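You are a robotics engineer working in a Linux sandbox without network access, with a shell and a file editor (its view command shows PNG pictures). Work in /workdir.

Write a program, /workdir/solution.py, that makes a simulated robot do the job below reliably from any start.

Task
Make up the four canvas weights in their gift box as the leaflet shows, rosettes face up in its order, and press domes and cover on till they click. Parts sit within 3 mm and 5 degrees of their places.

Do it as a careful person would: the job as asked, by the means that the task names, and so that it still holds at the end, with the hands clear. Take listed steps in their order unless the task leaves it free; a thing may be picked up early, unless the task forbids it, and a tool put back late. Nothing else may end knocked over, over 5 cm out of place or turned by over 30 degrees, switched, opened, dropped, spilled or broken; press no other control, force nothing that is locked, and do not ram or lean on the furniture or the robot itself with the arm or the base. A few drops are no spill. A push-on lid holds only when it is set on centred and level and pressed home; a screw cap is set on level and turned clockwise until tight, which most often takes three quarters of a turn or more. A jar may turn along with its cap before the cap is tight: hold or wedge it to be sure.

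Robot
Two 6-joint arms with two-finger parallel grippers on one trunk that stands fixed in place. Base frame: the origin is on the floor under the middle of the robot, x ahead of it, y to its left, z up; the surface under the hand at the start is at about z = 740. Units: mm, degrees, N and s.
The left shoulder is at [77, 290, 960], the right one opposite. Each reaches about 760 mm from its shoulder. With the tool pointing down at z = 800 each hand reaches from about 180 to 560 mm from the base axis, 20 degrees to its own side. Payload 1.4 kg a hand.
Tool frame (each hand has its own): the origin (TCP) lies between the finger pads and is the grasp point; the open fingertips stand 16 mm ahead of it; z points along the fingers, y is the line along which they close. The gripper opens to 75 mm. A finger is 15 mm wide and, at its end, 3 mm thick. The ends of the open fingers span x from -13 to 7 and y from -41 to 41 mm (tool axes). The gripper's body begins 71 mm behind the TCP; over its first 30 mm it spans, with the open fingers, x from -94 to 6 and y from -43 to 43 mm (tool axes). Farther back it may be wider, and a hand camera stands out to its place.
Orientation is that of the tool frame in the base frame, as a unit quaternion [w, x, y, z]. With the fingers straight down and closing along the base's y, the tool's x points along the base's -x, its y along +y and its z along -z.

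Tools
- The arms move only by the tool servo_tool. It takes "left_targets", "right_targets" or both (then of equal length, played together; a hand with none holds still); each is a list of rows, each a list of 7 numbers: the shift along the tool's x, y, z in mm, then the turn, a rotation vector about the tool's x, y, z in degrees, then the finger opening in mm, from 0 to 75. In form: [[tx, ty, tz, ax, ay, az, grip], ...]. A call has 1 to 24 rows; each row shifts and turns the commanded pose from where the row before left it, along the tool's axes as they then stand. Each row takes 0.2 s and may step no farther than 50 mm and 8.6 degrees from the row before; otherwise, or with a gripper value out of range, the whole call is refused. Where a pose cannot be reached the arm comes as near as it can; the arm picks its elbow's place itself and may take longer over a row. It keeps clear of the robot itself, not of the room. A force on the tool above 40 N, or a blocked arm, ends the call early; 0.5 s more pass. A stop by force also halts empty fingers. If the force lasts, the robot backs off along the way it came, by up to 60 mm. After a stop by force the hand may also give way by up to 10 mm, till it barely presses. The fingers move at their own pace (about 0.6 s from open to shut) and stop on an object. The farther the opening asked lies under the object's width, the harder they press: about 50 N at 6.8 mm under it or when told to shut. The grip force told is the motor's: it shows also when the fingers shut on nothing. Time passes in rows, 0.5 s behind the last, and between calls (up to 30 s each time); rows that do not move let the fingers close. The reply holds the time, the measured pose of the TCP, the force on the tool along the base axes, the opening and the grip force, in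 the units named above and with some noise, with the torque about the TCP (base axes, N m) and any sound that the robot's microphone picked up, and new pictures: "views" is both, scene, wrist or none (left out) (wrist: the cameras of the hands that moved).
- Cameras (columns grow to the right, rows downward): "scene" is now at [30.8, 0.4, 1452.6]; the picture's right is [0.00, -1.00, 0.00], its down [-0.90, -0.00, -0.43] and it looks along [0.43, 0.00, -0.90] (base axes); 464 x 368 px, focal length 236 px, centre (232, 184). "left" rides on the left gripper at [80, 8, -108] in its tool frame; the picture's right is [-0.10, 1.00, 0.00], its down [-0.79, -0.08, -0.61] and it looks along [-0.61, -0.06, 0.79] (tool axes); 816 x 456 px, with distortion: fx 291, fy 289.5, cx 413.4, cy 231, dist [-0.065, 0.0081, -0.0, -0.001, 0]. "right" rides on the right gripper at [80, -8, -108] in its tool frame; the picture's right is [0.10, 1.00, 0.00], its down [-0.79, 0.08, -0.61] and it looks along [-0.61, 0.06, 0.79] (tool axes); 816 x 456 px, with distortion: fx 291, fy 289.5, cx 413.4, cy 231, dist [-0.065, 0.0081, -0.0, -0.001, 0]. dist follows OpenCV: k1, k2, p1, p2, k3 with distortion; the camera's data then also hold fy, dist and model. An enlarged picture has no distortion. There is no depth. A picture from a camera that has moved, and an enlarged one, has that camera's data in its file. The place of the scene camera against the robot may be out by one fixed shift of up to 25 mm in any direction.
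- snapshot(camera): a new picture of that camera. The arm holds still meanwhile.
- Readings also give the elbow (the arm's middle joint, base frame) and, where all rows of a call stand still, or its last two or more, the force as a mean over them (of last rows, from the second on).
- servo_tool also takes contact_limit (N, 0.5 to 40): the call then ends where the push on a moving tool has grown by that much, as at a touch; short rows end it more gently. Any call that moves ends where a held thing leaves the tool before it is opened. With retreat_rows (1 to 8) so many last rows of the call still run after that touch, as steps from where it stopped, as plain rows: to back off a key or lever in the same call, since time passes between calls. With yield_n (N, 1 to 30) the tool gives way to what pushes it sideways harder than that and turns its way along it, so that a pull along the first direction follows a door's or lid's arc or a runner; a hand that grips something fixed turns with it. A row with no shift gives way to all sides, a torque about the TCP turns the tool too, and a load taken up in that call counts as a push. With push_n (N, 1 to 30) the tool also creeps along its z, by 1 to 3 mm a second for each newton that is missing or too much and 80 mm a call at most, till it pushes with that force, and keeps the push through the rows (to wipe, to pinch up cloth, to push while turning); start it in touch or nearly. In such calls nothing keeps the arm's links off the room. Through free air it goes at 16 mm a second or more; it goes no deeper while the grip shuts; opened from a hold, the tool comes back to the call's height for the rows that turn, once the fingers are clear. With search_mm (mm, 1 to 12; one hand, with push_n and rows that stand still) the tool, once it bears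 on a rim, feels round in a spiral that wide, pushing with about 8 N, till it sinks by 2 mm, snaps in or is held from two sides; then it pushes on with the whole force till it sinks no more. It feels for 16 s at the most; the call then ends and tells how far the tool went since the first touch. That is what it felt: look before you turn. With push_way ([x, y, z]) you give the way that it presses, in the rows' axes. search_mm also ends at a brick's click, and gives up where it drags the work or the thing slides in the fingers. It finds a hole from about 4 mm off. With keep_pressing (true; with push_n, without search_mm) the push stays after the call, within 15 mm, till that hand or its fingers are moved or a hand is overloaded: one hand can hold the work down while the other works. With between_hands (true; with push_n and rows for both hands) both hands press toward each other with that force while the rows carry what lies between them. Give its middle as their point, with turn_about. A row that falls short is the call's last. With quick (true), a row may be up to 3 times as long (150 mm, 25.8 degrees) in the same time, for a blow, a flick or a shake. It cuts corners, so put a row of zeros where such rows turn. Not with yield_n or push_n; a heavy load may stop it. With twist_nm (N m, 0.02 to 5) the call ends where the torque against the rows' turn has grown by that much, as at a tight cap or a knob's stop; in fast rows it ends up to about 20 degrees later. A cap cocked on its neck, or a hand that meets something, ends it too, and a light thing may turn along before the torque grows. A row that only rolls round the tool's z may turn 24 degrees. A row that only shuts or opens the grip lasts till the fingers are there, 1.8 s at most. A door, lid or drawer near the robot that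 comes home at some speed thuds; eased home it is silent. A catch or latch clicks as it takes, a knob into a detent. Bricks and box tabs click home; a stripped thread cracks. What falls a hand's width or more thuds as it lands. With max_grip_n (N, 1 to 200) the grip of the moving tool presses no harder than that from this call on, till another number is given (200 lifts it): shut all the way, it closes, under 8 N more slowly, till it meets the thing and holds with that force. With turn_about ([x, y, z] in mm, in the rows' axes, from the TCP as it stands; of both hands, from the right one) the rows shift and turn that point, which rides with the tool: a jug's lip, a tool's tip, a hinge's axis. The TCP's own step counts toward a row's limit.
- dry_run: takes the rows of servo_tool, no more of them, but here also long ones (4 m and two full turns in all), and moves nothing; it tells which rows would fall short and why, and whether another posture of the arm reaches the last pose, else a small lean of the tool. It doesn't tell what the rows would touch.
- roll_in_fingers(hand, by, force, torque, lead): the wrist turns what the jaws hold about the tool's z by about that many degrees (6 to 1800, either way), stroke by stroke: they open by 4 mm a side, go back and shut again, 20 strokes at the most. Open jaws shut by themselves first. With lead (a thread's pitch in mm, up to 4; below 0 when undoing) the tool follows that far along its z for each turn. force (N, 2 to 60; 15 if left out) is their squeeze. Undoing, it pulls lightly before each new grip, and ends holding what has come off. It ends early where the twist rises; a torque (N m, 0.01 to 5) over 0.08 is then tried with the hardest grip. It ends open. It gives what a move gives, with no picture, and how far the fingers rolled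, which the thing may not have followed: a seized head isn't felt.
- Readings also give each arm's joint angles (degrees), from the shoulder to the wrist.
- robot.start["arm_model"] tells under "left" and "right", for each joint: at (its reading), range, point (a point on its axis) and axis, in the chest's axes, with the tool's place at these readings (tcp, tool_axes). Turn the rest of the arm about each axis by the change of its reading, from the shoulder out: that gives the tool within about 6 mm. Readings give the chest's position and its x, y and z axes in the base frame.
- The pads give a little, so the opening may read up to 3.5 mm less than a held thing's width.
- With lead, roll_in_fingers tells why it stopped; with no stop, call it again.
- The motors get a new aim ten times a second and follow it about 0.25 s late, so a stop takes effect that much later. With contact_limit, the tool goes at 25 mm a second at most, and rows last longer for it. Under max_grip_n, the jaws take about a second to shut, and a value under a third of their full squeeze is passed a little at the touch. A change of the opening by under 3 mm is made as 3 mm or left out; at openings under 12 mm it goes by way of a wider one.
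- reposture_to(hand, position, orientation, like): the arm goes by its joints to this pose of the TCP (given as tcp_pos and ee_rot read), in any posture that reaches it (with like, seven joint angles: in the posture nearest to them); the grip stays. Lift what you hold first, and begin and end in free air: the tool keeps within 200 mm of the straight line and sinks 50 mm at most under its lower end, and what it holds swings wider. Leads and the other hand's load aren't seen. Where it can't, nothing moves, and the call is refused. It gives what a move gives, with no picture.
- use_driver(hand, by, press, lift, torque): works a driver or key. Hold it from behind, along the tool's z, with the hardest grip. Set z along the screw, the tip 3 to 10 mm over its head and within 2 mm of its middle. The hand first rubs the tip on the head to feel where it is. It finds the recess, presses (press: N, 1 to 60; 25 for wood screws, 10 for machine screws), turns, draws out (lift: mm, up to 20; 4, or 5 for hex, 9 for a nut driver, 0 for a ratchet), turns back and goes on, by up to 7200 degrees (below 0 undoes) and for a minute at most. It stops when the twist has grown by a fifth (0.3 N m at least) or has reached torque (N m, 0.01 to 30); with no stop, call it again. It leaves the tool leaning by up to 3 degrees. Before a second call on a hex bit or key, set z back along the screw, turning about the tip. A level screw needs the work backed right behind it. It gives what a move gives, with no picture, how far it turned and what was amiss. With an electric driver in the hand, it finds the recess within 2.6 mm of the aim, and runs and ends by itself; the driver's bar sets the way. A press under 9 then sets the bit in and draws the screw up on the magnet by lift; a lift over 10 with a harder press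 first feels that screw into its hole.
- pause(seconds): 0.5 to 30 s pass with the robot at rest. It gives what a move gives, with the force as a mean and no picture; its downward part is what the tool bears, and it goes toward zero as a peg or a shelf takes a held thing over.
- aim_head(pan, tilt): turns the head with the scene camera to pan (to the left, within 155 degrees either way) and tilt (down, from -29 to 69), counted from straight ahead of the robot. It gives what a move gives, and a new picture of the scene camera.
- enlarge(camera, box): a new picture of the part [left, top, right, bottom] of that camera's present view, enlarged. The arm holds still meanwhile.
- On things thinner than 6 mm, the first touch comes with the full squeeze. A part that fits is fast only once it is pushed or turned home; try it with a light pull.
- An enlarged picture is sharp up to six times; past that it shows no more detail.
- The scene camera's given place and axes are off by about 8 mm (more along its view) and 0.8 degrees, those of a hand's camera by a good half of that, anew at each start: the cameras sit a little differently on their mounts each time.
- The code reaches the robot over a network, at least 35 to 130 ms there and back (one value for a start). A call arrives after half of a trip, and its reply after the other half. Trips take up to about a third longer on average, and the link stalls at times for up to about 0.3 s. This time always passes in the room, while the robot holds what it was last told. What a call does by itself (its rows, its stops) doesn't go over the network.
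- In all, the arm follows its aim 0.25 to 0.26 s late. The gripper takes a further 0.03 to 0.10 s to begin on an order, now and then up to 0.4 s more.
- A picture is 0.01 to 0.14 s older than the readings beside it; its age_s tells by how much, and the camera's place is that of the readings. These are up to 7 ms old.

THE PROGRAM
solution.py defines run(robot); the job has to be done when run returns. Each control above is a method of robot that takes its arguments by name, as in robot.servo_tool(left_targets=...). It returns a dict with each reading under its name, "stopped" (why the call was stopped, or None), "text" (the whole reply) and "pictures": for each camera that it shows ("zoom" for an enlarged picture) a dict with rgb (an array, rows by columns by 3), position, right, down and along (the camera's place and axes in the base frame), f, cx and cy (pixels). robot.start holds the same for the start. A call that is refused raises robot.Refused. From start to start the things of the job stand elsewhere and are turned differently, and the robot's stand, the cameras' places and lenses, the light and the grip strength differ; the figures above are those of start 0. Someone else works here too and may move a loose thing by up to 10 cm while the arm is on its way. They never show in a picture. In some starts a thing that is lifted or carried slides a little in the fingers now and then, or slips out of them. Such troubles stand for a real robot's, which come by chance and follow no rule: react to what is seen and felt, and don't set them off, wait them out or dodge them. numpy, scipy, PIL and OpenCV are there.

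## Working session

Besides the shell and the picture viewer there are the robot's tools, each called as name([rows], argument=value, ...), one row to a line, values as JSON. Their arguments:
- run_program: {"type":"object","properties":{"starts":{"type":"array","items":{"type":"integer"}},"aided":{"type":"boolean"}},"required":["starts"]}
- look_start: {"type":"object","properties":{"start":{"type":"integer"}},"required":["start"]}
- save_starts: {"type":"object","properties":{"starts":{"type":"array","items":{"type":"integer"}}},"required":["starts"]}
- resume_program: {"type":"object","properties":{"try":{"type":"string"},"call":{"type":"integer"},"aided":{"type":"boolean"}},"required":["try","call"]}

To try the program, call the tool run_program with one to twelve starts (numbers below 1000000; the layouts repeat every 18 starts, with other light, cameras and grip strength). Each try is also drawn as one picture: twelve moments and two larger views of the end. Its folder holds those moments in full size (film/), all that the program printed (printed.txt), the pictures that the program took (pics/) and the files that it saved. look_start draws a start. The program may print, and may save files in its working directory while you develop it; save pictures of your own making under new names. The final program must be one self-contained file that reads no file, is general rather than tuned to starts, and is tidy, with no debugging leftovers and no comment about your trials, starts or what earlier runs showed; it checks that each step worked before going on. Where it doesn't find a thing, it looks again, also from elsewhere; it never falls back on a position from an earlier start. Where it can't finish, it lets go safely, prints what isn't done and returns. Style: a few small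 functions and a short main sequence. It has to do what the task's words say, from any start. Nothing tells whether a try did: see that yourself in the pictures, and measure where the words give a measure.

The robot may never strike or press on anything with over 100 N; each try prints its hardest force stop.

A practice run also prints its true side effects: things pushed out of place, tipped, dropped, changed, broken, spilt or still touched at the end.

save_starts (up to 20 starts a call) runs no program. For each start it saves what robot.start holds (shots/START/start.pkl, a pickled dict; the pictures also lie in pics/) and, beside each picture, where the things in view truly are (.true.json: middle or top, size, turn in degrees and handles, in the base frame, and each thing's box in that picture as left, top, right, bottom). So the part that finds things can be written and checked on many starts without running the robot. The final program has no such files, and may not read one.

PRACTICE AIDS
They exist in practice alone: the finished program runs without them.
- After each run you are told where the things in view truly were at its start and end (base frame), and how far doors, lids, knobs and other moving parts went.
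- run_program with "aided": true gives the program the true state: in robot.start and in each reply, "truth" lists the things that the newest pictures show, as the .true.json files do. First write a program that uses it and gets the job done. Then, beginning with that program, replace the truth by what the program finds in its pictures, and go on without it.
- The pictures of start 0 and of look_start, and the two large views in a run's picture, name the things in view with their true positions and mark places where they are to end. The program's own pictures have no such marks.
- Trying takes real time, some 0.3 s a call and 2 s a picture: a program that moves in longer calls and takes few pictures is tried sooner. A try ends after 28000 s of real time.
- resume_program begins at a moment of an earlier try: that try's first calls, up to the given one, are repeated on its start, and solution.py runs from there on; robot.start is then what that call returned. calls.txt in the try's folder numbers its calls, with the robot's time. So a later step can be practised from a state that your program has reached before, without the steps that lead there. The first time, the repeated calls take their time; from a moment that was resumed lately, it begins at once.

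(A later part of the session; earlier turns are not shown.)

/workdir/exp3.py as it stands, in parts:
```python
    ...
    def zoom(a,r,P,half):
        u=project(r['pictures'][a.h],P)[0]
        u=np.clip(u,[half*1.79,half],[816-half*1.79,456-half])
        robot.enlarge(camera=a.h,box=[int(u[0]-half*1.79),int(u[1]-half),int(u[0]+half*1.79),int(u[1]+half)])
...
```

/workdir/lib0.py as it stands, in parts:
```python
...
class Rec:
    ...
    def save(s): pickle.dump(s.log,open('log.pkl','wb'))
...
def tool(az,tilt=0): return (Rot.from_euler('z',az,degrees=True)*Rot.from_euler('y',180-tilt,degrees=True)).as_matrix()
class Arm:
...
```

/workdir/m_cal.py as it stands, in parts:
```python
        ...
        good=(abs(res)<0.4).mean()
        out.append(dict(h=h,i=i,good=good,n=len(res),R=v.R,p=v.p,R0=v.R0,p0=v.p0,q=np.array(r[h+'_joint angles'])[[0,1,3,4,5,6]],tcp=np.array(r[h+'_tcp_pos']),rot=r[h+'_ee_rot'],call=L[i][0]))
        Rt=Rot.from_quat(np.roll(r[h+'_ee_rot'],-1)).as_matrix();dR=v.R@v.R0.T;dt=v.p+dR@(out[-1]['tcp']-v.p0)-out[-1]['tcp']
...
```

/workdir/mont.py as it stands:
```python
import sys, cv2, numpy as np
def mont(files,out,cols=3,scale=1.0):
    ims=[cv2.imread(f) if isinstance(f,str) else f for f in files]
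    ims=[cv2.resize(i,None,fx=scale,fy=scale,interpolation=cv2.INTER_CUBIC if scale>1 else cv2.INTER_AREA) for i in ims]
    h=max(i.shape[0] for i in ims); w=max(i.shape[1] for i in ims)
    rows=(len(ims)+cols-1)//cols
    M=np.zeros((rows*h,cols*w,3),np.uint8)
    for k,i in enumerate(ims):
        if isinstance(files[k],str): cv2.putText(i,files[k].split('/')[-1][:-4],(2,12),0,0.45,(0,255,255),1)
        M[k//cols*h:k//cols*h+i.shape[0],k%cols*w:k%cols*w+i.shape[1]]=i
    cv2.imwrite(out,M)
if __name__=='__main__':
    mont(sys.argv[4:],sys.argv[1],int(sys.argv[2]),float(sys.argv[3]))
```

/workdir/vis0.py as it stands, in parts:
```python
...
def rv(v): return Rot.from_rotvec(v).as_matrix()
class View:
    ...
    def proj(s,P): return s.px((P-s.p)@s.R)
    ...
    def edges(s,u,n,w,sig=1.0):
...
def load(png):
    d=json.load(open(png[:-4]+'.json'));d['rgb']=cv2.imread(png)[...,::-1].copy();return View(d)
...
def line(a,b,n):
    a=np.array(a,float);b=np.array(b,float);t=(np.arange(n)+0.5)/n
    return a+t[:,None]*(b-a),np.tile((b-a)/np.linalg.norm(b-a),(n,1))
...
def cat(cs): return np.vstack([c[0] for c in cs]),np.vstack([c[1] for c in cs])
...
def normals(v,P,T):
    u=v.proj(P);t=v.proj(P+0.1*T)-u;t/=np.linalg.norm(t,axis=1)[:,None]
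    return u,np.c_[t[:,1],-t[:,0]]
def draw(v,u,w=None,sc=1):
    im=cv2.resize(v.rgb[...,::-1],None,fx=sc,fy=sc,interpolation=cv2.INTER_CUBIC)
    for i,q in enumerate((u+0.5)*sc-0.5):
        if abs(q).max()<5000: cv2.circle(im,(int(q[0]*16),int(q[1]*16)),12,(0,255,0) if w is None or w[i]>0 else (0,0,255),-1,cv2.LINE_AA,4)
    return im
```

View /workdir/runs/011_start15/pics/003_scene.png

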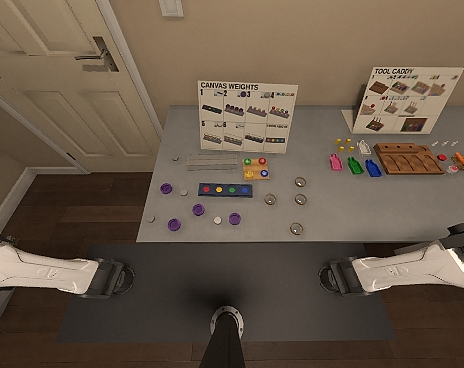

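```bash
cd /workdir && cat m_box.py m_cal2.py m_r2.py; cat exp7.py | head -60; ls runs runs/007_start16/pics; cat shots/15/pics/*scene*.true.json 2>/dev/null | head -50; ls shots/15 shots/15/pics
```

```text
from vis0 import *
from mont import mont
names='h1 L2 W2 H rp pitch zf rd'.split()
D0=np.array([9,230,54,16,25,56,10,12.])
def model(D):
    h1,L2,W2,H,rp,pitch,zf,rd=D
    cs=rect(236,60,0)+rect(236,60,h1)+rect(L2,W2,h1)+rect(L2,W2,H)
    for k in range(4): cs+=[circle(((k-1.5)*pitch,0,H),rp),circle(((k-1.5)*pitch,0,zf),rp),circle(((k-1.5)*pitch,0,zf),rd)]
    for sx in(-1,1):
        for sy in(-1,1): cs+=[line((sx*118,sy*30,0),(sx*118,sy*30,h1),4),line((sx*L2/2,sy*W2/2,h1),(sx*L2/2,sy*W2/2,H),4)]
    return cat(cs)
def inside(D):
    h1,L2,W2,H,rp,pitch,zf,rd=D
    def f(X):
        x,y,z=abs(X[...,0]),abs(X[...,1]),X[...,2]
        pk=(np.hypot(np.minimum(abs(x-pitch/2),abs(x-1.5*pitch)),y)<rp)&(z>zf)
        return (((x<118)&(y<30)&(z<h1))|((x<L2/2)&(y<W2/2)&(z<H)))&~pk
    return f
def dots(v):
    hsv=cv2.cvtColor(v.rgb,cv2.COLOR_RGB2HSV);out={}
    for k,(lo,hi) in enumerate(((170,186),(17,32),(45,80),(105,120))):
        h=hsv[...,0].astype(int);m=((((h>=lo)&(h<=hi))|((h+180<=hi)))&(hsv[...,1]>140)&(hsv[...,2]>45)).astype(np.uint8)
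        m=cv2.morphologyEx(m,cv2.MORPH_OPEN,np.ones((5,5)))
        n,lab,st,cen=cv2.connectedComponentsWithStats(m)
        out[k]=[c for c,s in zip(cen[1:],st[1:]) if s[4]>60]
    return out
def init(v,Rb,pb,D):
    d=dots(v);best=None
    C=np.array([[(k-1.5)*D[5],0,D[6]] for k in range(4)])@Rb.T+pb
    u=v.proj(C);ks=[];us=[]
    for k in range(4):
        c=[q for q in d[k] if np.linalg.norm(q-u[k])<v.f[0]*0.17]
        if c: ks.append(k);us.append(min(c,key=lambda q:np.linalg.norm(q-u[k])))
    if len(ks)<2: return False
    def res(x):
        v.R=rv(x[:3])@v.R0;v.p=v.p0+x[3:]
        return np.r_[(v.proj(C[ks])-us).ravel()/3,x[:3]/0.04,x[3:]/8]
    res(least_squares(res,np.zeros(6)).x);return True
def fit(V,Rb,pb,D,free,ws):
    for w in ws:
        obs=[]
        for v in V:
            P,T=model(D);vis=~hidden(P,(v.p-pb)@Rb,inside(D),16)
            u,n=normals(v,P@Rb.T+pb,T@Rb.T)
            vis&=(u>4).all(1)&(u[:,0]<v.w-5)&(u[:,1]<v.h-5)
            off,wt=v.edges(u[vis],n[vis],w)
            obs.append((vis,u[vis]+off[:,None]*n[vis],n[vis],wt,v.R.copy(),v.p.copy()))
        def res(x):
            DD=D.copy();DD[free]+=x[:len(free)];P=model(DD)[0]@Rb.T+pb;out=[]
            for v,(vis,t,n,wt,R,p),y in zip(V,obs,x[len(free):].reshape(-1,6)):
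                v.R=rv(y[:3]/200)@R;v.p=p+y[3:];out.append(((v.proj(P[vis])-t)*n).sum(1)*wt)
            return np.concatenate(out)
        s=least_squares(res,np.zeros(len(free)+6*len(V)),loss='cauchy',f_scale=w/5,max_nfev=10);r=res(s.x)
        D=D.copy();D[free]+=s.x[:len(free)]
        if free: print(w,D,np.median(abs(r[r!=0])))
    return D,obs
if __name__=='__main__':
    Rb=rv([0,0,np.radians(-86)]);pb=np.array([361,135,740.]);D=D0
    Z=sorted(glob.glob('runs/006_start16/pics/*zoom.png'))
    V=[load(f) for f in Z[:3]+[Z[12],'runs/005_start16/pics/062_zoom.png','runs/004_start16/pics/007_zoom.png']]
    for v in V: print(init(v,Rb,pb,D))
    D,o=fit(V,Rb,pb,D,[],[14,10,8]);D,o=fit(V,Rb,pb,D,[0,1,2,4,5,6,7],[8,6,6,4,4,3,3,2]);D,o=fit(V,Rb,pb,D,list(range(8)),[2,2])
    for v in V: print(v.p-v.p0,np.degrees(Rot.from_matrix(v.R@v.R0.T).as_rotvec()))
    mont([draw(v,v.proj(model(D)[0]@Rb.T+pb)[b[0]],b[3]) for v,b in zip(V,o)],'tmp/a.png',2)
from vis0 import *
from kin import Kin
import sys
for run in sys.argv[1:]:
  L=pickle.load(open(run+'/log.pkl','rb'));C=pickle.load(open(run+'/cal.pkl','rb'))
  for h in ('left','right'):
    k=Kin(L[0][2],h);S=[c for c in C if c['h']==h and c['good']>0.55]
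    Q=np.array([np.array(r[h+'_joint angles'])[[0,1,3,4,5,6]] for n,kk,r in L])
    for c in S:
        Rt=Rot.from_quat(np.roll(c['rot'],-1)).as_matrix();c['Rt']=Rt
        p,R,P,A=k.fk(c['q'],True);c['P']=P;c['A']=A;c['fkerr']=np.r_[p-c['tcp'],np.degrees(Rot.from_matrix(R@Rt.T).as_rotvec())]
        m=[(0.5*(P[1]+P[2]),1.5,1),(P[2],.4,2),(0.5*(P[2]+P[3]),1.0,2),(P[3],.4,3),(P[4],.4,4),(P[5]+(p-P[5])*0.3,0.8,5)]
        c['tau']=np.array([sum(np.cross(x-P[j],[0,0,-9.81*w])@A[j]/1000 for x,w,l in m if l>=j) for j in range(6)])
        s=np.zeros(6)
        for i in range(1,c['i']+1): s=np.clip(s+(Q[i]-Q[i-1])/0.15,-1,1)
        c['s']=s
    print(run,h,len(S),'fk err',np.abs([c['fkerr'] for c in S]).max(0))
    def design(c,use):
        Jm=np.vstack([np.cross(c['A'],c['p0']-c['P']).T,c['A'].T])*np.radians(1);Rt=c['Rt'];cols={}
        def sk(v): return np.array([[0,-v[2],v[1]],[v[2],0,-v[0]],[-v[1],v[0],0]])
        cols['off']=Jm[:,:5];cols['camt']=np.vstack([Rt,0*Rt]);cols['camr']=np.vstack([0*Rt,Rt*np.radians(1)])
        cols['xy']=np.eye(6)[:,:2];cols['z']=np.eye(6)[:,2:3]
        cols['tilt']=(np.vstack([-sk(c['p0']-c['P'][0]),np.eye(3)])*np.radians(1))[:,:2]
        cols['flex']=(Jm*c['tau'])[:,1:5];cols['back']=Jm*c['s'];cols['gain']=Jm*np.radians(c['q']-[30,45,70,60,90,0])
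        cols['len']=np.vstack([np.c_[c['P'][2]-c['P'][1],c['P'][3]-c['P'][2]]/260,np.zeros((3,2))])
        return [cols[u] for u in use]
    W=np.r_[1,1,1,[200]*3]
    Y=np.array([np.r_[c['p']-c['p0'],Rot.from_matrix(c['R']@c['R0'].T).as_rotvec()] for c in S])
    b=['off','camt','camr','xy']
    for use in (b,b+['back'],b+['back','flex'],b+['back','flex','z','tilt'],b+['back','flex','gain'],b+['back','flex','gain','z','tilt','len']):
        X=np.array([np.hstack(design(c,use)) for c in S]);Xw=(X*W[:,None]).reshape(-1,X.shape[2]);x=np.linalg.solve(Xw.T@Xw+0.01*np.eye(X.shape[2]),Xw.T@(Y*W).ravel())
        r=Y-X@x;rt=np.array([a[:3]+np.cross(a[3:],c['tcp']-c['p0']) for a,c in zip(r,S)])
        print('  ',use[4:],'tcp',rt.std(0),'rot',np.degrees(r[:,3:].std(0)))
        if len(use) in (6,10):
            i=0;o=''
            for u,d in zip(use,design(S[0],use)): o+=' %s %s'%(u,x[i:i+d.shape[1]]);i+=d.shape[1]
            print('      ',o)
from m_round import *
def shell(D):
    hb,rn,hn,rt,rr,zl,rc,zc,rb,zf=D;H=20
    return rev([(24,0),(24,hb),(rn,hb),(rn,hn),(rt,H),(rr,H),(rr,zl),(rc,zl),(rb,zc),(rb,zf)]),ins([(0,24,0,zf),(rb,24,zf,zc),(rc,24,zc,min(zl,hb)),(rr,rn,zl,hn),(rr,rt,hn,H)])
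def slug(D):
    rt,hc,H,rb,hb=D
    return rev([(rt,H),(15,hc),(15,hb)]),ins([(0,15,hb,hc),(0,rt,0,H)])
def dome(D):
    h,rt,H,ri,z0=D
    return rev([(24,0),(24,h),(rt,H),(ri,H),(ri,z0)]),ins([(ri,24,0,h),(ri,rt,0,H)])
def emap(V,zs,rs):
    out=0
    for v in V:
        g=cv2.GaussianBlur(v.img,(0,0),0.7);m=g.mean(2)[...,None]+25
        gx=cv2.Sobel(g,cv2.CV_32F,1,0)/8/m;gy=cv2.Sobel(g,cv2.CV_32F,0,1)/8/m;E=[]
        for z in zs:
            P,T=cat([circle((0,0,z),r,90) for r in rs]);u,n=normals(v,P@v.Rb.T+v.pb,T@v.Rb.T);u=u.reshape(len(rs),90,2).astype(np.float32);n=n.reshape(len(rs),90,2)
            a=cv2.remap(gx,u[...,0],u[...,1],1)*n[...,:1]+cv2.remap(gy,u[...,0],u[...,1],1)*n[...,1:]
            E.append(np.tanh(np.linalg.norm(a,axis=2)/0.15).mean(1))
        out=out+np.array(E)
    im=cv2.applyColorMap((255*(out/out.max())**1.5).astype(np.uint8)[::-1],cv2.COLORMAP_INFERNO);im=cv2.resize(im,None,fx=3,fy=3)
    for r in range(int(np.ceil(rs[0])),int(rs[-1])+1): x=int((r-rs[0])*30+1);cv2.line(im,(x,0),(x,8),(255,255,255));cv2.putText(im,str(r),(x-8,20),0,.35,(255,255,255))
    for z in range(0,int(zs[-1])+1): y=int((zs[-1]-z)*30+1);cv2.line(im,(0,y),(8,y),(255,255,255));cv2.putText(im,str(z),(10,y+4),0,.35,(255,255,255))
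    return im
zs=np.arange(-1,22.01,.1);rs=np.arange(12,26,.1)
i1,V=run(shell,[15,21.3,19,20.3,18.9,15,16.5,14,15.5,2],list(range(10)),[(A+'018_zoom.png',[232,191,740],0,*L),(B+'014_zoom.png',[304,383,740],0,[-3,3,-2],[12,8,3]),(B+'018_zoom.png',[304,383,740],0,[-3,3,-2],[12,8,3]),(A+'062_zoom.png',[232,191,740],0,*S)]);e=[emap(V,zs,rs)]
i2,V=run(slug,[14,11,12,14,1],[0,1,4],[(B+'004_zoom.png',[404,323,740],0,*L),(B+'009_zoom.png',[404,323,740],0,*L)]);e+=[emap(V,zs,rs)]
i3,V=run(dome,[11.3,23.4,12,21.8,0],[0,1,2,3,4],[(A+'052_zoom.png',[307,-95,740],0,*Rr),(A+'057_zoom.png',[307,-95,740],0,*Rr),(A+'064_zoom.png',[307,-95,740],0,*S)]);e+=[emap(V,zs,rs)]
mont([cv2.resize(i,None,fx=.64,fy=.64,interpolation=cv2.INTER_AREA) for i in (i1[0],i2[0],i3[0])],'tmp/a.png',3);a=cv2.imread('tmp/a.png');e=np.hstack(e);w=min(a.shape[1],e.shape[1]);cv2.imwrite('tmp/a.png',np.vstack([a[:,:w],e[:,:w]]))
run(cover,[232,60,34,1.5],[0,1,2,3],[(B+'023_zoom.png',[455,110,740],-89,*L),(A+'061_zoom.png',[455,110,740],-89,*S)])
def run(robot):
    robot=Rec(robot);rng=np.random.default_rng(1)
    arms={h:Arm(robot,h) for h in ('left','right')}
    def rep(a,p,R):
        q=Rot.from_matrix(R).as_quat()
        r=robot.reposture_to(hand=a.h,position=[float(x) for x in p],orientation=[float(q[3]),*map(float,q[:3])]);a.read(r);a.cp=np.array(p,float);a.cR=R;return r
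    for h,s in (('left',1),('right',-1)): r=rep(arms[h],[100,s*560,980],tool(s*80))
    robot.aim_head(pan=0,tilt=60)
    a=arms['left'];k=Kin(robot.start,'left');D=np.array([.35,.8,.5,.3,.45,.45])
    def qread():
        q=a.q[J];pp,RR,P,A=k.fk(q,True);Jm=np.vstack([np.cross(A,pp-P).T*np.radians(1)/0.1,A.T/0.04,np.eye(6)/0.03])
        return q+np.linalg.lstsq(Jm,np.r_[(a.p-pp)/0.1,np.degrees(Rot.from_matrix(a.R@RR.T).as_rotvec())/0.04,np.zeros(6)],rcond=None)[0]
    def send(qs):
        rows=[]
        for q in qs: rows+=a.rows(*k.fk(q))
        a.play(rows)
    P0=np.array([420,40,810.]);R=tool(-85);rep(a,[350,200,900],tool(-40));rep(a,P0,R)
    res={}
    for method in ('slack','cart','dither','dither2','tap'):
        E=[]
        for t in range(7):
            P=P0+rng.uniform(-8,8,3);qg,_=k.ik(P,R,a.q[J]);e=[];qc,_=k.ik(a.cp,a.cR,qg);bias=np.zeros(3)
            for it in range(5):
                q=qread();d=qg-q
                if method=='slack':
                    sl=np.clip(qc-q,-D,D);mv=abs(d)>0.04
                    qc=qc+np.where(mv,d+np.sign(d)*D*(1 if it==0 else 0.85)-np.where(sl*d>0,np.sign(d)*D*(1 if it==0 else 0.85)*(it>0)+sl*(it==0),sl),0);send([qc])
                elif method=='cart':
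                    a.go(P if it==0 else a.cp+(P-a.p),R)
                elif method=='tap':
                    send([qg+np.sign(d)*D*np.clip(abs(d)/0.05,0,1)*1.0]*2+[qg])
                else:
                    if it: bias+=0.7*(P-a.p)
                    qb,_=k.ik(P+bias,R,qg);s=np.array([1,1,1,-1,1,1])*D
                    amp=[2,-1.7,1.45,-1.3,1.2,-1.1,1.0,-.9,.7,-.4,0] if method=='dither' else [1.6,1.6,-1.35,-1.35,1.2,1.2,-1.1,-1.1,1.0,1.0,-.9,-.9,.7,.7,0]
                    send([qb+s*x for x in amp])
                e.append(a.p-P)
            E.append(e)
        E=np.array(E);res[method]=E
        print(method,'rms xy',np.sqrt((E[...,:2]**2).sum(2).mean(0)).round(2),'rms z',np.sqrt((E[...,2]**2).mean(0)).round(2))
    pickle.dump(res,open('res.pkl','wb'));robot.save()
runs:
002_start1
003_start16
004_start16
005_start16
006_start16
007_start16
008_start10
008_start15
009_start15
009_start3
010_start3
011_start15

runs/007_start16/pics:
000_left.json
000_left.png
000_right.json
000_right.png
000_scene.json
000_scene.png
003_left.json
003_left.png
004_zoom.json
004_zoom.png
008_left.json
008_left.png
009_zoom.json
009_zoom.png
012_left.json
012_left.png
014_zoom.json
014_zoom.png
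017_left.json
017_left.png
018_zoom.json
018_zoom.png
022_left.json
022_left.png
023_zoom.json
023_zoom.png
026_left.json
026_left.png
027_zoom.json
027_zoom.png
031_left.json
031_left.png
032_zoom.json
032_zoom.png
037_right.json
037_right.png
038_zoom.json
038_zoom.png
042_right.json
042_right.png
043_zoom.json
043_zoom.png
{"time_s": 0.0, "things": [{"name": "gift box base", "centre": [415.0, 11.0, 748.0], "size": [236.0, 60.0, 16.0], "yaw": -92.0, "tilt": 0, "foot_top_z": [740.0, 756.0], "box": [198, 173, 253, 188]}, {"name": "weight shell", "centre": [260.0, 212.0, 750.0], "size": [48.0, 48.0, 20.0], "yaw": 125.0, "tilt": 0, "foot_top_z": [740.0, 760.0], "box": [168, 208, 181, 221]}, {"name": "steel slug", "centre": [593.0, 257.0, 746.0], "size": [30.0, 30.0, 12.0], "yaw": -149.0, "tilt": 0, "foot_top_z": [740.0, 752.0]}, {"name": "rosette disc", "centre": [565.0, -161.0, 757.0], "size": [37.0, 37.0, 6.0], "yaw": -87.0, "tilt": 0, "foot_top_z": [754.0, 760.0]}, {"name": "weight shell", "centre": [322.0, 121.0, 750.0], "size": [48.0, 48.0, 20.0], "yaw": -41.0, "tilt": 0, "foot_top_z": [740.0, 760.0], "box": [193, 194, 205, 206]}, {"name": "steel slug", "centre": [277.0, 41.0, 746.0], "size": [30.0, 30.0, 12.0], "yaw": -21.0, "tilt": 0, "foot_top_z": [740.0, 752.0], "box": [214, 206, 222, 214]}, {"name": "rosette disc", "centre": [492.0, -95.0, 757.0], "size": [37.0, 37.0, 6.0], "yaw": -87.0, "tilt": 0, "foot_top_z": [754.0, 760.0], "box": [246, 160, 254, 168]}, {"name": "weight shell", "centre": [283.0, -28.0, 750.0], "size": [48.0, 48.0, 20.0], "yaw": 59.0, "tilt": 0, "foot_top_z": [740.0, 760.0], "box": [229, 202, 241, 215]}, {"name": "steel slug", "centre": [403.0, 191.0, 746.0], "size": [30.0, 30.0, 12.0], "yaw": -62.0, "tilt": 0, "foot_top_z": [740.0, 752.0], "box":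 [181, 179, 188, 186]}, {"name": "rosette disc", "centre": [562.0, -92.0, 757.0], "size": [37.0, 37.0, 6.0], "yaw": -87.0, "tilt": 0, "foot_top_z": [754.0, 760.0], "box": [244, 148, 252, 155]}, {"name": "weight shell", "centre": [422.0, 270.0, 750.0], "size": [48.0, 48.0, 20.0], "yaw": -89.0, "tilt": 0, "foot_top_z": [740.0, 760.0]}, {"name": "steel slug", "centre": [286.0, 310.0, 746.0], "size": [30.0, 30.0, 12.0], "yaw": -24.0, "tilt": 0, "foot_top_z": [740.0, 752.0], "box": [147, 204, 156, 212]}, {"name": "rosette disc", "centre": [495.0, -165.0, 757.0], "size": [37.0, 37.0, 6.0], "yaw": -87.0, "tilt": 0, "foot_top_z": [754.0, 760.0]}, {"name": "gold-rimmed dome", "centre": [456.0, -326.0, 749.0], "size": [48.0, 48.0, 19.0], "yaw": -40.0, "tilt": 0, "foot_top_z": [740.0, 759.0]}, {"name": "gold-rimmed dome", "centre": [243.0, -271.0, 749.0], "size": [48.0, 48.0, 19.0], "yaw": -101.0, "tilt": 0, "foot_top_z": [740.0, 759.0], "box": [290, 212, 303, 225]}, {"name": "gold-rimmed dome", "centre": [370.0, -180.0, 749.0], "size": [48.0, 48.0, 19.0], "yaw": -18.0, "tilt": 0, "foot_top_z": [740.0, 759.0], "box": [265, 184, 276, 195]}]}shots/15:
pics
start.pkl

shots/15/pics:
000_left.json
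000_left.png
000_left.true.json
000_right.json
000_right.png
000_right.true.json
000_scene.json
000_scene.png
000_scene.true.json
```

```bash
cd /workdir && python3 mont.py tmp/a.png 2 0.9 runs/007_start16/pics/{004,014,023,027,038,043}_zoom.png && python3 mont.py tmp/b.png 3 1 shots/{0,1,9,12,14,17}/pics/000_scene.png; cat m_round.py | head -50
```

```text
from vis0 import *
from mont import mont
import sys
def rev(corners): return cat([circle((0,0,z),r,72) for r,z in corners])
def ins(slabs):
    def f(X):
        r=np.hypot(X[...,0],X[...,1]);z=X[...,2];m=False
        for a,b,z0,z1 in slabs: m=m|((r>a)&(r<b)&(z>z0)&(z<z1))
        return m
    return f
def shell(D):
    hb,rn,rr,zl,rb,zf,H=D
    return rev([(24,0),(24,hb),(rn,hb),(rn,H),(rr,H),(rr,zl),(rb,zl),(rb,zf)]),ins([(0,24,0,zf),(rb,24,zf,min(hb,zl)),(rb if zl>hb else rr,rn if zl>hb else 24,min(hb,zl),max(hb,zl)),(rr,rn,max(hb,zl),H)])
def slug(D):
    rt,hc,H,rb=D
    return rev([(rt,H),(15,hc),(rb,0)]),ins([(0,15,0,hc),(0,rt,0,H)])
def disc(D):
    h,=D
    return rev([(18.5,0),(18.5,h)]),ins([(0,18.5,0,h)])
def dome(D):
    h,ri,rg,h2=D
    return rev([(24,0),(24,h),(ri,h2),(ri,0),(rg,h2)]),ins([(ri,24,0,h)])
def cover(D):
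    L,W,H,b=D
    cs=rect(L,W,0)+rect(L,W,b)+rect(L,W,H-b)+rect(L,W,H)
    return cat(cs),None
def search(v,u,n,W):
    g=cv2.GaussianBlur(v.img,(0,0),1.5);m=g.mean(2)[...,None]+25
    gx=cv2.Sobel(g,cv2.CV_32F,1,0)/8/m;gy=cv2.Sobel(g,cv2.CV_32F,0,1)/8/m
    S=np.zeros((2*W+1,2*W+1));gx=np.pad(gx,((W,W),(W,W),(0,0)));gy=np.pad(gy,((W,W),(W,W),(0,0)))
    for (x,y),(a,b) in zip(np.round(u).astype(int),n):
        if 0<=x<v.w and 0<=y<v.h: S+=np.tanh(np.linalg.norm(gx[y:y+2*W+1,x:x+2*W+1]*a+gy[y:y+2*W+1,x:x+2*W+1]*b,axis=2)/0.04)
    j,i=np.unravel_index(S.argmax(),S.shape);return np.array([i-W,j-W]),S.max()/len(u)
def visible(v,model,D,pb,Rb):
    (P,T),f=model(D);c=(v.p-pb)@Rb
    if f is None:
        N=np.c_[T[:,1],-T[:,0],0*T[:,0]];return P,T,(((c-P)*N).sum(1)>0)|(P[:,2]>D[2]-1e-3)
    return P,T,~hidden(P,c,f,0)
def fit(V,model,D,free,ws):
    for w in ws:
        obs=[]
        for v in V:
            P,T,vis=visible(v,model,D,v.pb,v.Rb)
            u,n=normals(v,P@v.Rb.T+v.pb,T@v.Rb.T)
            vis&=(u>4).all(1)&(u[:,0]<v.w-5)&(u[:,1]<v.h-5)
            off,wt=v.edges(u[vis],n[vis],w)
            obs.append((vis,u[vis]+off[:,None]*n[vis],n[vis],wt,v.Rb.copy(),v.pb.copy()))
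        def res(x):
            DD=D.copy();DD[free]+=x[:len(free)];P=model(DD)[0][0];out=[]
            for v,(vis,t,n,wt,R,p),y in zip(V,obs,x[len(free):].reshape(-1,6)):
```

View /workdir/tmp/a.png

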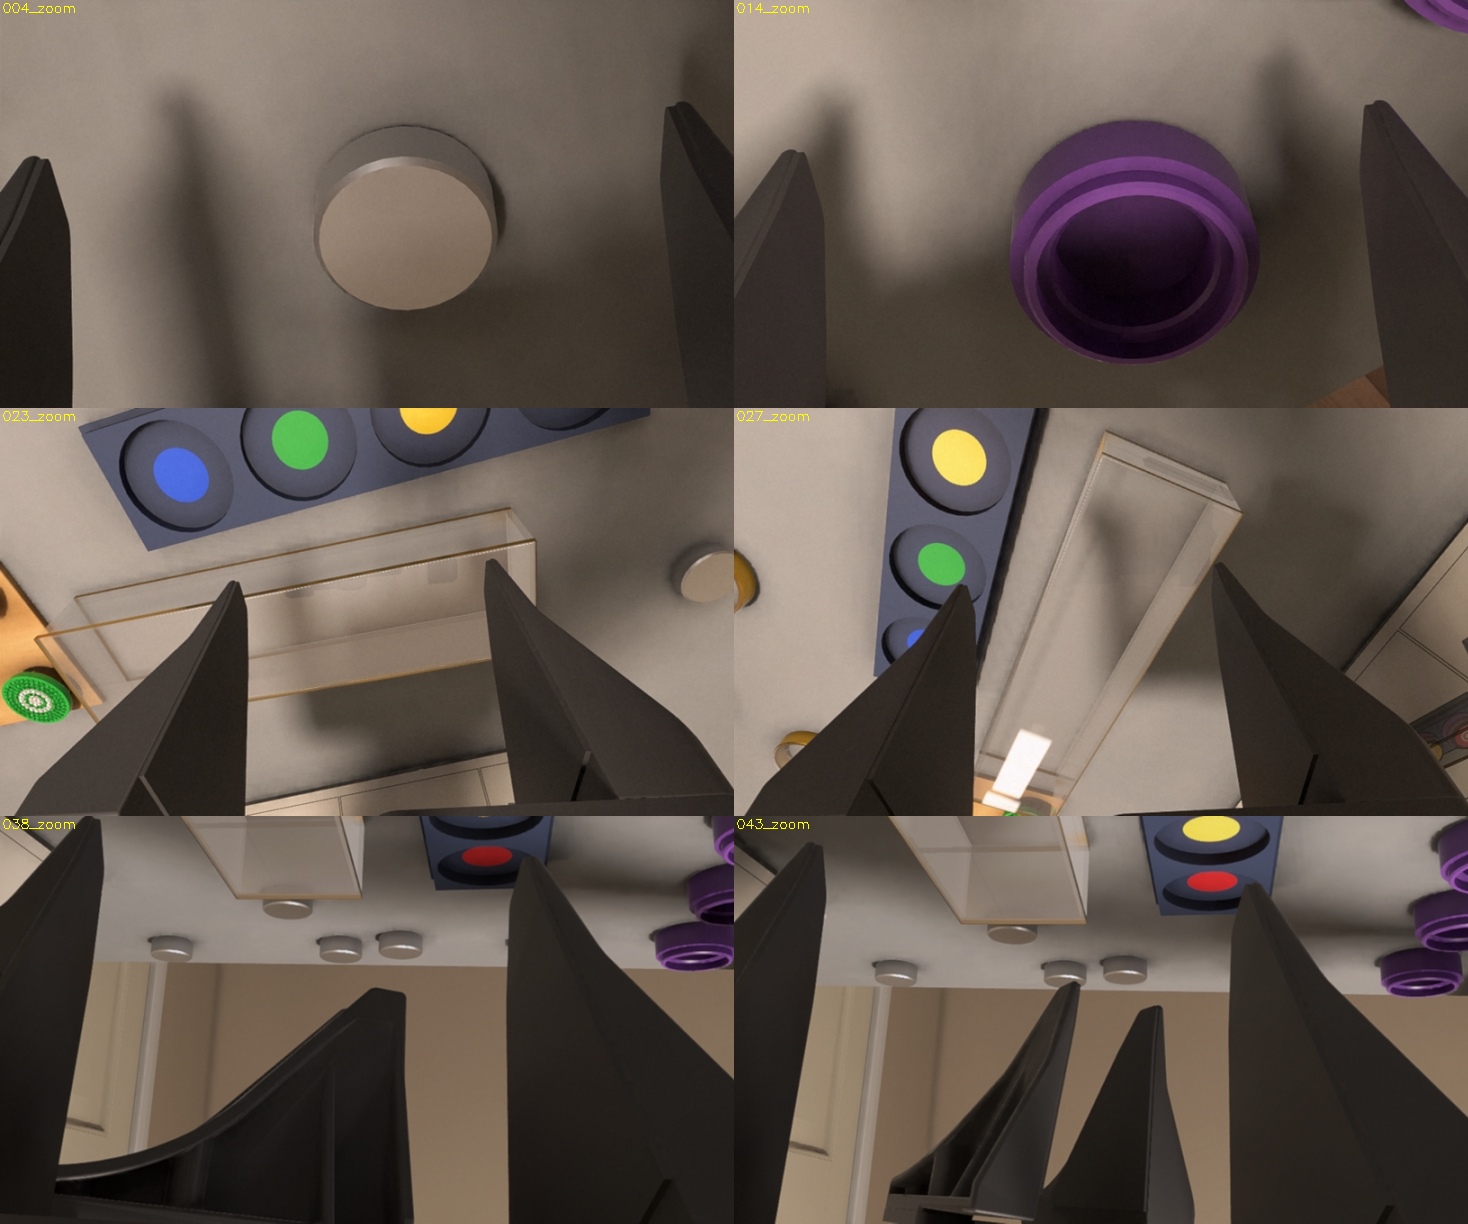

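```bash
cd /workdir && cat > exp8.py <<'EOF'
def run(robot):
    robot=Rec(robot)
    for h,s in (('left',1),('right',-1)):
        a=Arm(robot,h)
        q=Rot.from_matrix(tool(0)).as_quat()
        r=robot.reposture_to(hand=h,position=[420,s*300,860],orientation=[float(q[3]),*map(float,q[:3])])
        for g in (75,50,25,0):
            r=robot.servo_tool(**{h+'_targets':[[0,0,0,0,0,0,g]]*2},views='wrist')
            print(h,g,r[h+'_grip_width'])
            robot.enlarge(camera=h,box=[290,150,540,290])
            if g==75:
                robot.enlarge(camera=h,box=[270,170,406,246]) if h=='left' else robot.enlarge(camera=h,box=[270,160,406,236])
                robot.enlarge(camera=h,box=[430,160,566,236]) if h=='left' else robot.enlarge(camera=h,box=[430,170,566,246])
    robot.save()
EOF
cat lib0.py kin.py exp8.py > solution.py
```

```text
(no output)
```

run_program(starts=[16])

```text
start 16: the program ran to its end; ended at 13 s after 22 calls; force stops 0; side effects: none; picture: runs/012_start16/film.png
truly, at the start (base frame, mm): gift box base middle [361.0, 135.0, 748.0], turned -86.0 degrees; weight shell middle [232.0, 191.0, 750.0], turned 22.0 degrees; steel slug middle [404.0, 323.0, 746.0], turned -16.0 degrees; rosette disc middle [475.0, -149.0, 757.0], turned -86.0 degrees; weight shell middle [214.0, 365.0, 750.0], turned 12.0 degrees; steel slug middle [468.0, 296.0, 746.0], turned -89.0 degrees; rosette disc middle [401.0, -84.0, 757.0], turned -86.0 degrees; weight shell middle [220.0, 272.0, 750.0], turned -22.0 degrees; steel slug middle [446.0, 390.0, 746.0], turned 165.0 degrees; rosette disc middle [470.0, -79.0, 757.0], turned -86.0 degrees; weight shell middle [304.0, 383.0, 750.0], turned 67.0 degrees; steel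 slug middle [569.0, 394.0, 746.0], turned 134.0 degrees; rosette disc middle [405.0, -154.0, 757.0], turned -86.0 degrees; gold-rimmed dome middle [241.0, 43.0, 749.0], turned 137.0 degrees; gold-rimmed dome middle [223.0, -67.0, 749.0], turned -24.0 degrees; gold-rimmed dome middle [307.0, -95.0, 749.0], turned -69.0 degrees
truly, at the end (base frame, mm): gift box base middle [361.0, 135.0, 748.0], turned -86.0 degrees; weight shell middle [232.0, 191.0, 750.0], turned 22.0 degrees; steel slug middle [404.0, 323.0, 746.0], turned -16.0 degrees; rosette disc middle [475.0, -149.0, 757.0], turned -86.0 degrees; weight shell middle [214.0, 365.0, 750.0], turned 12.0 degrees; steel slug middle [468.0, 296.0, 746.0], turned -89.0 degrees; rosette disc middle [401.0, -84.0, 757.0], turned -86.0 degrees; weight shell middle [220.0, 272.0, 750.0], turned -22.0 degrees; steel slug middle [446.0, 390.0, 746.0], turned 165.0 degrees; rosette disc middle [470.0, -79.0, 757.0], turned -86.0 degrees; weight shell middle [304.0, 383.0, 750.0], turned 67.0 degrees; steel slug middle [569.0, 394.0, 746.0], turned 134.0 degrees; rosette disc middle [405.0, -154.0, 757.0], turned -86.0 degrees; gold-rimmed dome middle [241.0, 43.0, 749.0], turned 137.0 degrees; gold-rimmed dome middle [223.0, -67.0, 749.0], turned -24.0 degrees; gold-rimmed dome middle [307.0, -95.0, 749.0], turned -69.0 degrees
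left 75 75.1
left 50 50.0
left 25 25.1
left 0 0.0
right 75 75.1
right 50 50.0
right 25 25.1
right 0 0.0
```

```bash
cd /workdir && ls runs/012_start16/pics/*zoom.png && python3 mont.py tmp/a.png 2 0.9 $(ls runs/012_start16/pics/*zoom.png | head -6)
```

```text
runs/012_start16/pics/003_zoom.png
runs/012_start16/pics/004_zoom.png
runs/012_start16/pics/005_zoom.png
runs/012_start16/pics/007_zoom.png
runs/012_start16/pics/009_zoom.png
runs/012_start16/pics/012_zoom.png
runs/012_start16/pics/015_zoom.png
runs/012_start16/pics/016_zoom.png
runs/012_start16/pics/017_zoom.png
runs/012_start16/pics/019_zoom.png
runs/012_start16/pics/022_zoom.png
runs/012_start16/pics/024_zoom.png
```

View /workdir/tmp/a.png

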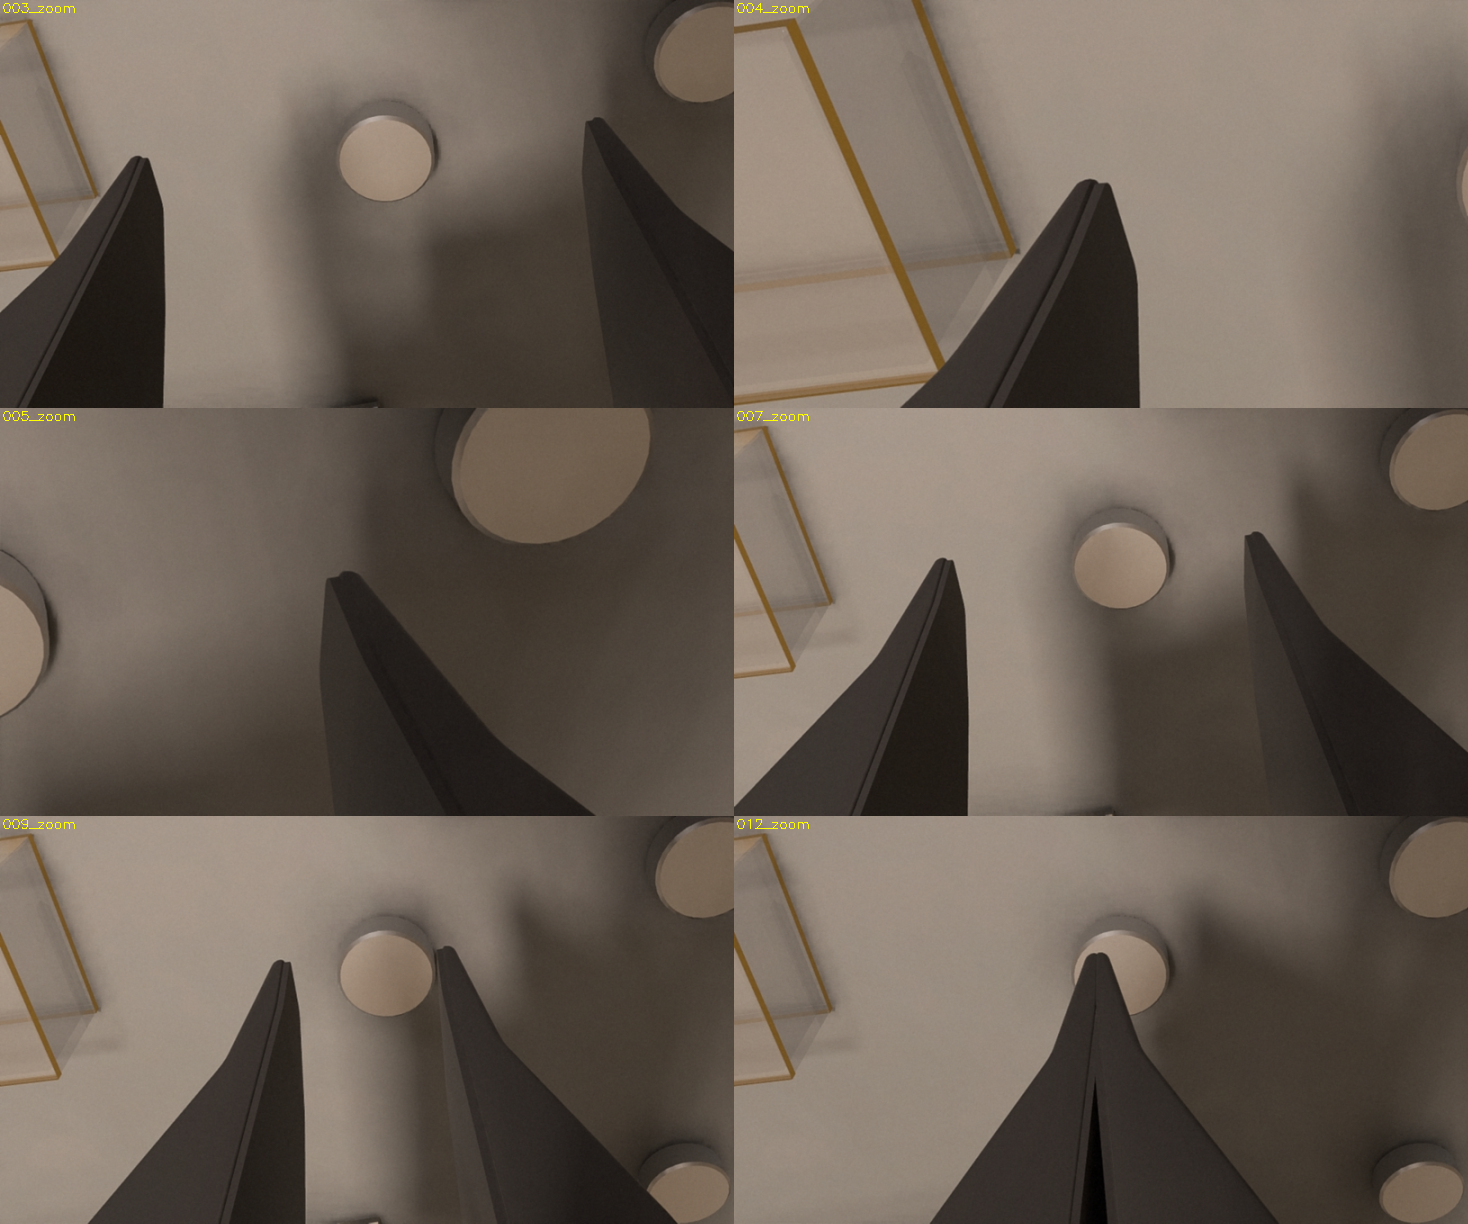

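```bash
cd /workdir && cat > m_fin.py <<'EOF'
from vis0 import *
from mont import mont
def toolview(pic,r,h):
    v=View(pic);Rt=Rot.from_quat(np.roll(r[h+'_ee_rot'],-1)).as_matrix();pt=np.array(r[h+'_tcp_pos'])
    v.R=Rt.T@v.R;v.p=Rt.T@(v.p-pt);v.R0,v.p0=v.R.copy(),v.p.copy();return v
L=pickle.load(open('runs/012_start16/log.pkl','rb'))
G=[];cur=None
for i,(n,k,r) in enumerate(L):
    if n=='servo_tool': cur=r;h=list(k)[0][:-8];g=k[h+'_targets'][0][6]
    if n=='enlarge' and k['box'][0]==290:
        f='runs/012_start16/pics/%03d_zoom.png'%i
        G.append((h,g,cur,r['pictures']['zoom']))
Z=sorted(glob.glob('runs/012_start16/pics/*zoom.png'));Z=[Z[i] for i in (0,3,4,5,6,9,10,11)]
V=[]
for f,(h,g,cur,pic) in zip(Z,G):
    pic['rgb']=cv2.imread(f)[...,::-1].copy();v=toolview(pic,cur,h);v.g=g;v.id=h;V.append(v)
for s in range(18):
    st=pickle.load(open('shots/%d/start.pkl'%s,'rb'))
    for h in ('left','right'):
        v=toolview(st['pictures'][h],st,h);v.g=75;v.id=(s,h);V.append(v)
print('nominal',[(np.mean([v.p for v in V[8+i::2]],0),np.mean([v.R for v in V[8+i::2]],0).round(4).tolist(),np.std([v.p for v in V[8+i::2]],0)) for i in (0,1)])
v=V[0]
pts=[((164,400),(612,400),0),((164,210),(583,172),0),((149,158),(587,122),0),((137,157),(599,118),2),((52,262),(683,210),7)]
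X=[]
for a,b,dy in pts:
    def res(x): return np.r_[v.proj(np.array([[x[0],-37.5-dy+x[2],x[1]],[x[0],37.5+dy+x[2],x[1]]])).ravel()-np.r_[a,b]/.9]
    x=least_squares(res,[0,0,0]).x;X.append([x[0],dy,x[1]]);print(x,res(x))
X=np.array(X);X[0]=X[1]+(X[0]-X[1])*.6
def model(X,g):
    cs=[]
    for s in(-1,1):
        Y=X*[1,s,1]+[0,s*g/2,0]
        cs+=[line(Y[i],Y[i+1],n) for i,n in enumerate((12,10,4,16))]
    return cat(cs)
def search(v,u,n,W):
    g=cv2.GaussianBlur(v.img,(0,0),1.0);m=g.mean(2)[...,None]+25
    gx=cv2.Sobel(g,cv2.CV_32F,1,0)/8/m;gy=cv2.Sobel(g,cv2.CV_32F,0,1)/8/m
    S=np.zeros((2*W+1,2*W+1));gx=np.pad(gx,((W,W),(W,W),(0,0)));gy=np.pad(gy,((W,W),(W,W),(0,0)))
    for (x,y),(a,b) in zip(np.round(u).astype(int),n):
        if 0<=x<v.w and 0<=y<v.h: S+=np.tanh(np.linalg.norm(gx[y:y+2*W+1,x:x+2*W+1]*a+gy[y:y+2*W+1,x:x+2*W+1]*b,axis=2)/0.1)
    j,i=np.unravel_index(S.argmax(),S.shape);return np.array([i-W,j-W]),S.max()/len(u)
ids=list(dict.fromkeys(v.id for v in V));E={i:np.zeros(6) for i in ids}
def setcam(v,e): v.R=v.R0@rv(e[:3]/200);v.p=v.p0+v.R0@e[3:]
for i in ids:
    v=[v for v in V if v.id==i][0];best=None
    for dz in np.arange(-12,13,2.):
        setcam(v,np.r_[0,0,0,0,0,dz]);u,n=normals(v,*model(X,v.g));d,sc=search(v,u,n,int(v.f[0]*.08))
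        if best is None or sc>best[0]: best=(sc,np.r_[0,0,0,-d/v.f*(146-dz),dz])
    E[i]=best[1]
for w in (4,3,3,2,2,1.5):
    obs=[]
    for v in V:
        setcam(v,E[v.id]);u,n=normals(v,*model(X,v.g));off,wt=v.edges(u,n,w*(2 if v.f[0]>400 else 1));obs.append((u+off[:,None]*n,n,wt))
    X0=X.copy()
    def res(x):
        XX=x[:15].reshape(5,3);EE=dict(zip(ids,x[15:].reshape(-1,6)));out=[]
        for v,(t,n,wt) in zip(V,obs):
            setcam(v,EE[v.id]);out.append(((v.proj(model(XX,v.g)[0])-t)*n).sum(1)*wt)
        return np.concatenate(out+[(x[15:].reshape(-1,6)/[1.2,1.2,1.2,2.5,2.5,3.5]).ravel()*.2,(XX-X0).ravel()*.02])
    x=least_squares(res,np.r_[X.ravel(),np.concatenate([E[i] for i in ids])],loss='soft_l1',f_scale=.3,max_nfev=8).x;r=res(x)
    X=x[:15].reshape(5,3);E=dict(zip(ids,x[15:].reshape(-1,6)));print(w,np.median(abs(r)))
print(X);e=np.array([E[i] for i in ids]);print(e.mean(0),e.std(0),e[:2])
ims=[draw(v,v.proj(model(X,v.g)[0])) for v in (V[0],V[6])]+[cv2.resize(draw(v,v.proj(model(X,v.g)[0]),sc=3)[420:876,840:1656],(816,457)) for v in (V[10],V[21])]
mont(ims,'tmp/a.png',2,.8)
EOF
time python3 m_fin.py
```

```text
nominal [(array([  79.8 ,    7.85, -107.64]), [[-0.0974, -0.787, -0.6092], [0.9952, -0.0767, -0.0601], [0.0006, -0.6121, 0.7907]], array([0.28, 0.31, 0.13])), (array([  79.86,   -7.77, -107.69]), [[0.0975, -0.7869, -0.6094], [0.9952, 0.0773, 0.0593], [0.0004, -0.6122, 0.7907]], array([0.19, 0.27, 0.15]))]
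[-26.34 -14.77   1.39] [  1.08  16.51  -1.05 -15.98]
[-3.39 13.82  1.35] [-0.18 -2.27  0.18  2.2 ]
[ 7.12 13.93  1.34] [ 0.06  0.65 -0.05 -0.63]
[ 7.57 13.99  1.31] [ 0.01  0.16 -0.01 -0.15]
[  9.43 -15.83   0.9 ] [-0.13 -1.66  0.12  1.58]
4 0.18876964889127162
3 0.11811643076577122
3 0.10935611026041728
2 0.11077611518872629
2 0.0897140716873765
1.5 0.1166969788719377
[[-17.03  -0.02   2.22]
 [ -4.06  -0.09  16.13]
 [  6.07   0.06  16.65]
 [  6.78   2.22  16.43]
 [  4.48   2.58  20.39]]
[ 0.15  0.01  0.02  0.61 -0.24  0.22] [1.22 1.68 0.95 2.85 2.09 4.53] [[-0.1  -5.41 -0.71  3.21 -0.72  2.52]
 [ 1.53  0.33 -1.32  4.14  2.48 -2.19]]
real	1m21.820s
user	1m21.691s
sys	0m2.488s
```

```bash
cd /workdir && sed -i 's/(XX-X0).ravel()\*.02\]/(XX-X0).ravel()*np.r_[[.02]*14,30]]/; s/X\[0\]=X\[1\]+(X\[0\]-X\[1\])\*.6/X=np.array([[-17,0,2.2],[-4,0,16.1],[6,0,16.4],[6.8,2.2,16.3],[9,5.6,-6]])/; s/for w in (4,3,3,2,2,1.5)/for w in (4,3,2,1.5)/' m_fin.py && time python3 m_fin.py | tail -9
```

```text
2 0.08889173242756421
1.5 0.08792926325528273
[[-23.75  -0.01  -4.43]
 [ -4.75  -0.09  16.72]
 [  5.58   0.04  17.15]
 [  5.87   2.79  17.72]
 [  6.23   6.78  -6.01]]
[ 0.04  0.51  0.19  0.21 -0.26  0.94] [1.05 1.2  0.95 2.64 1.94 4.53] [[-0.97 -2.63 -0.19  1.16 -1.17  3.23]
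 [ 0.44  0.34 -1.13  4.06  1.74 -1.44]]
real	1m0.177s
user	1m2.914s
sys	0m1.997s
```

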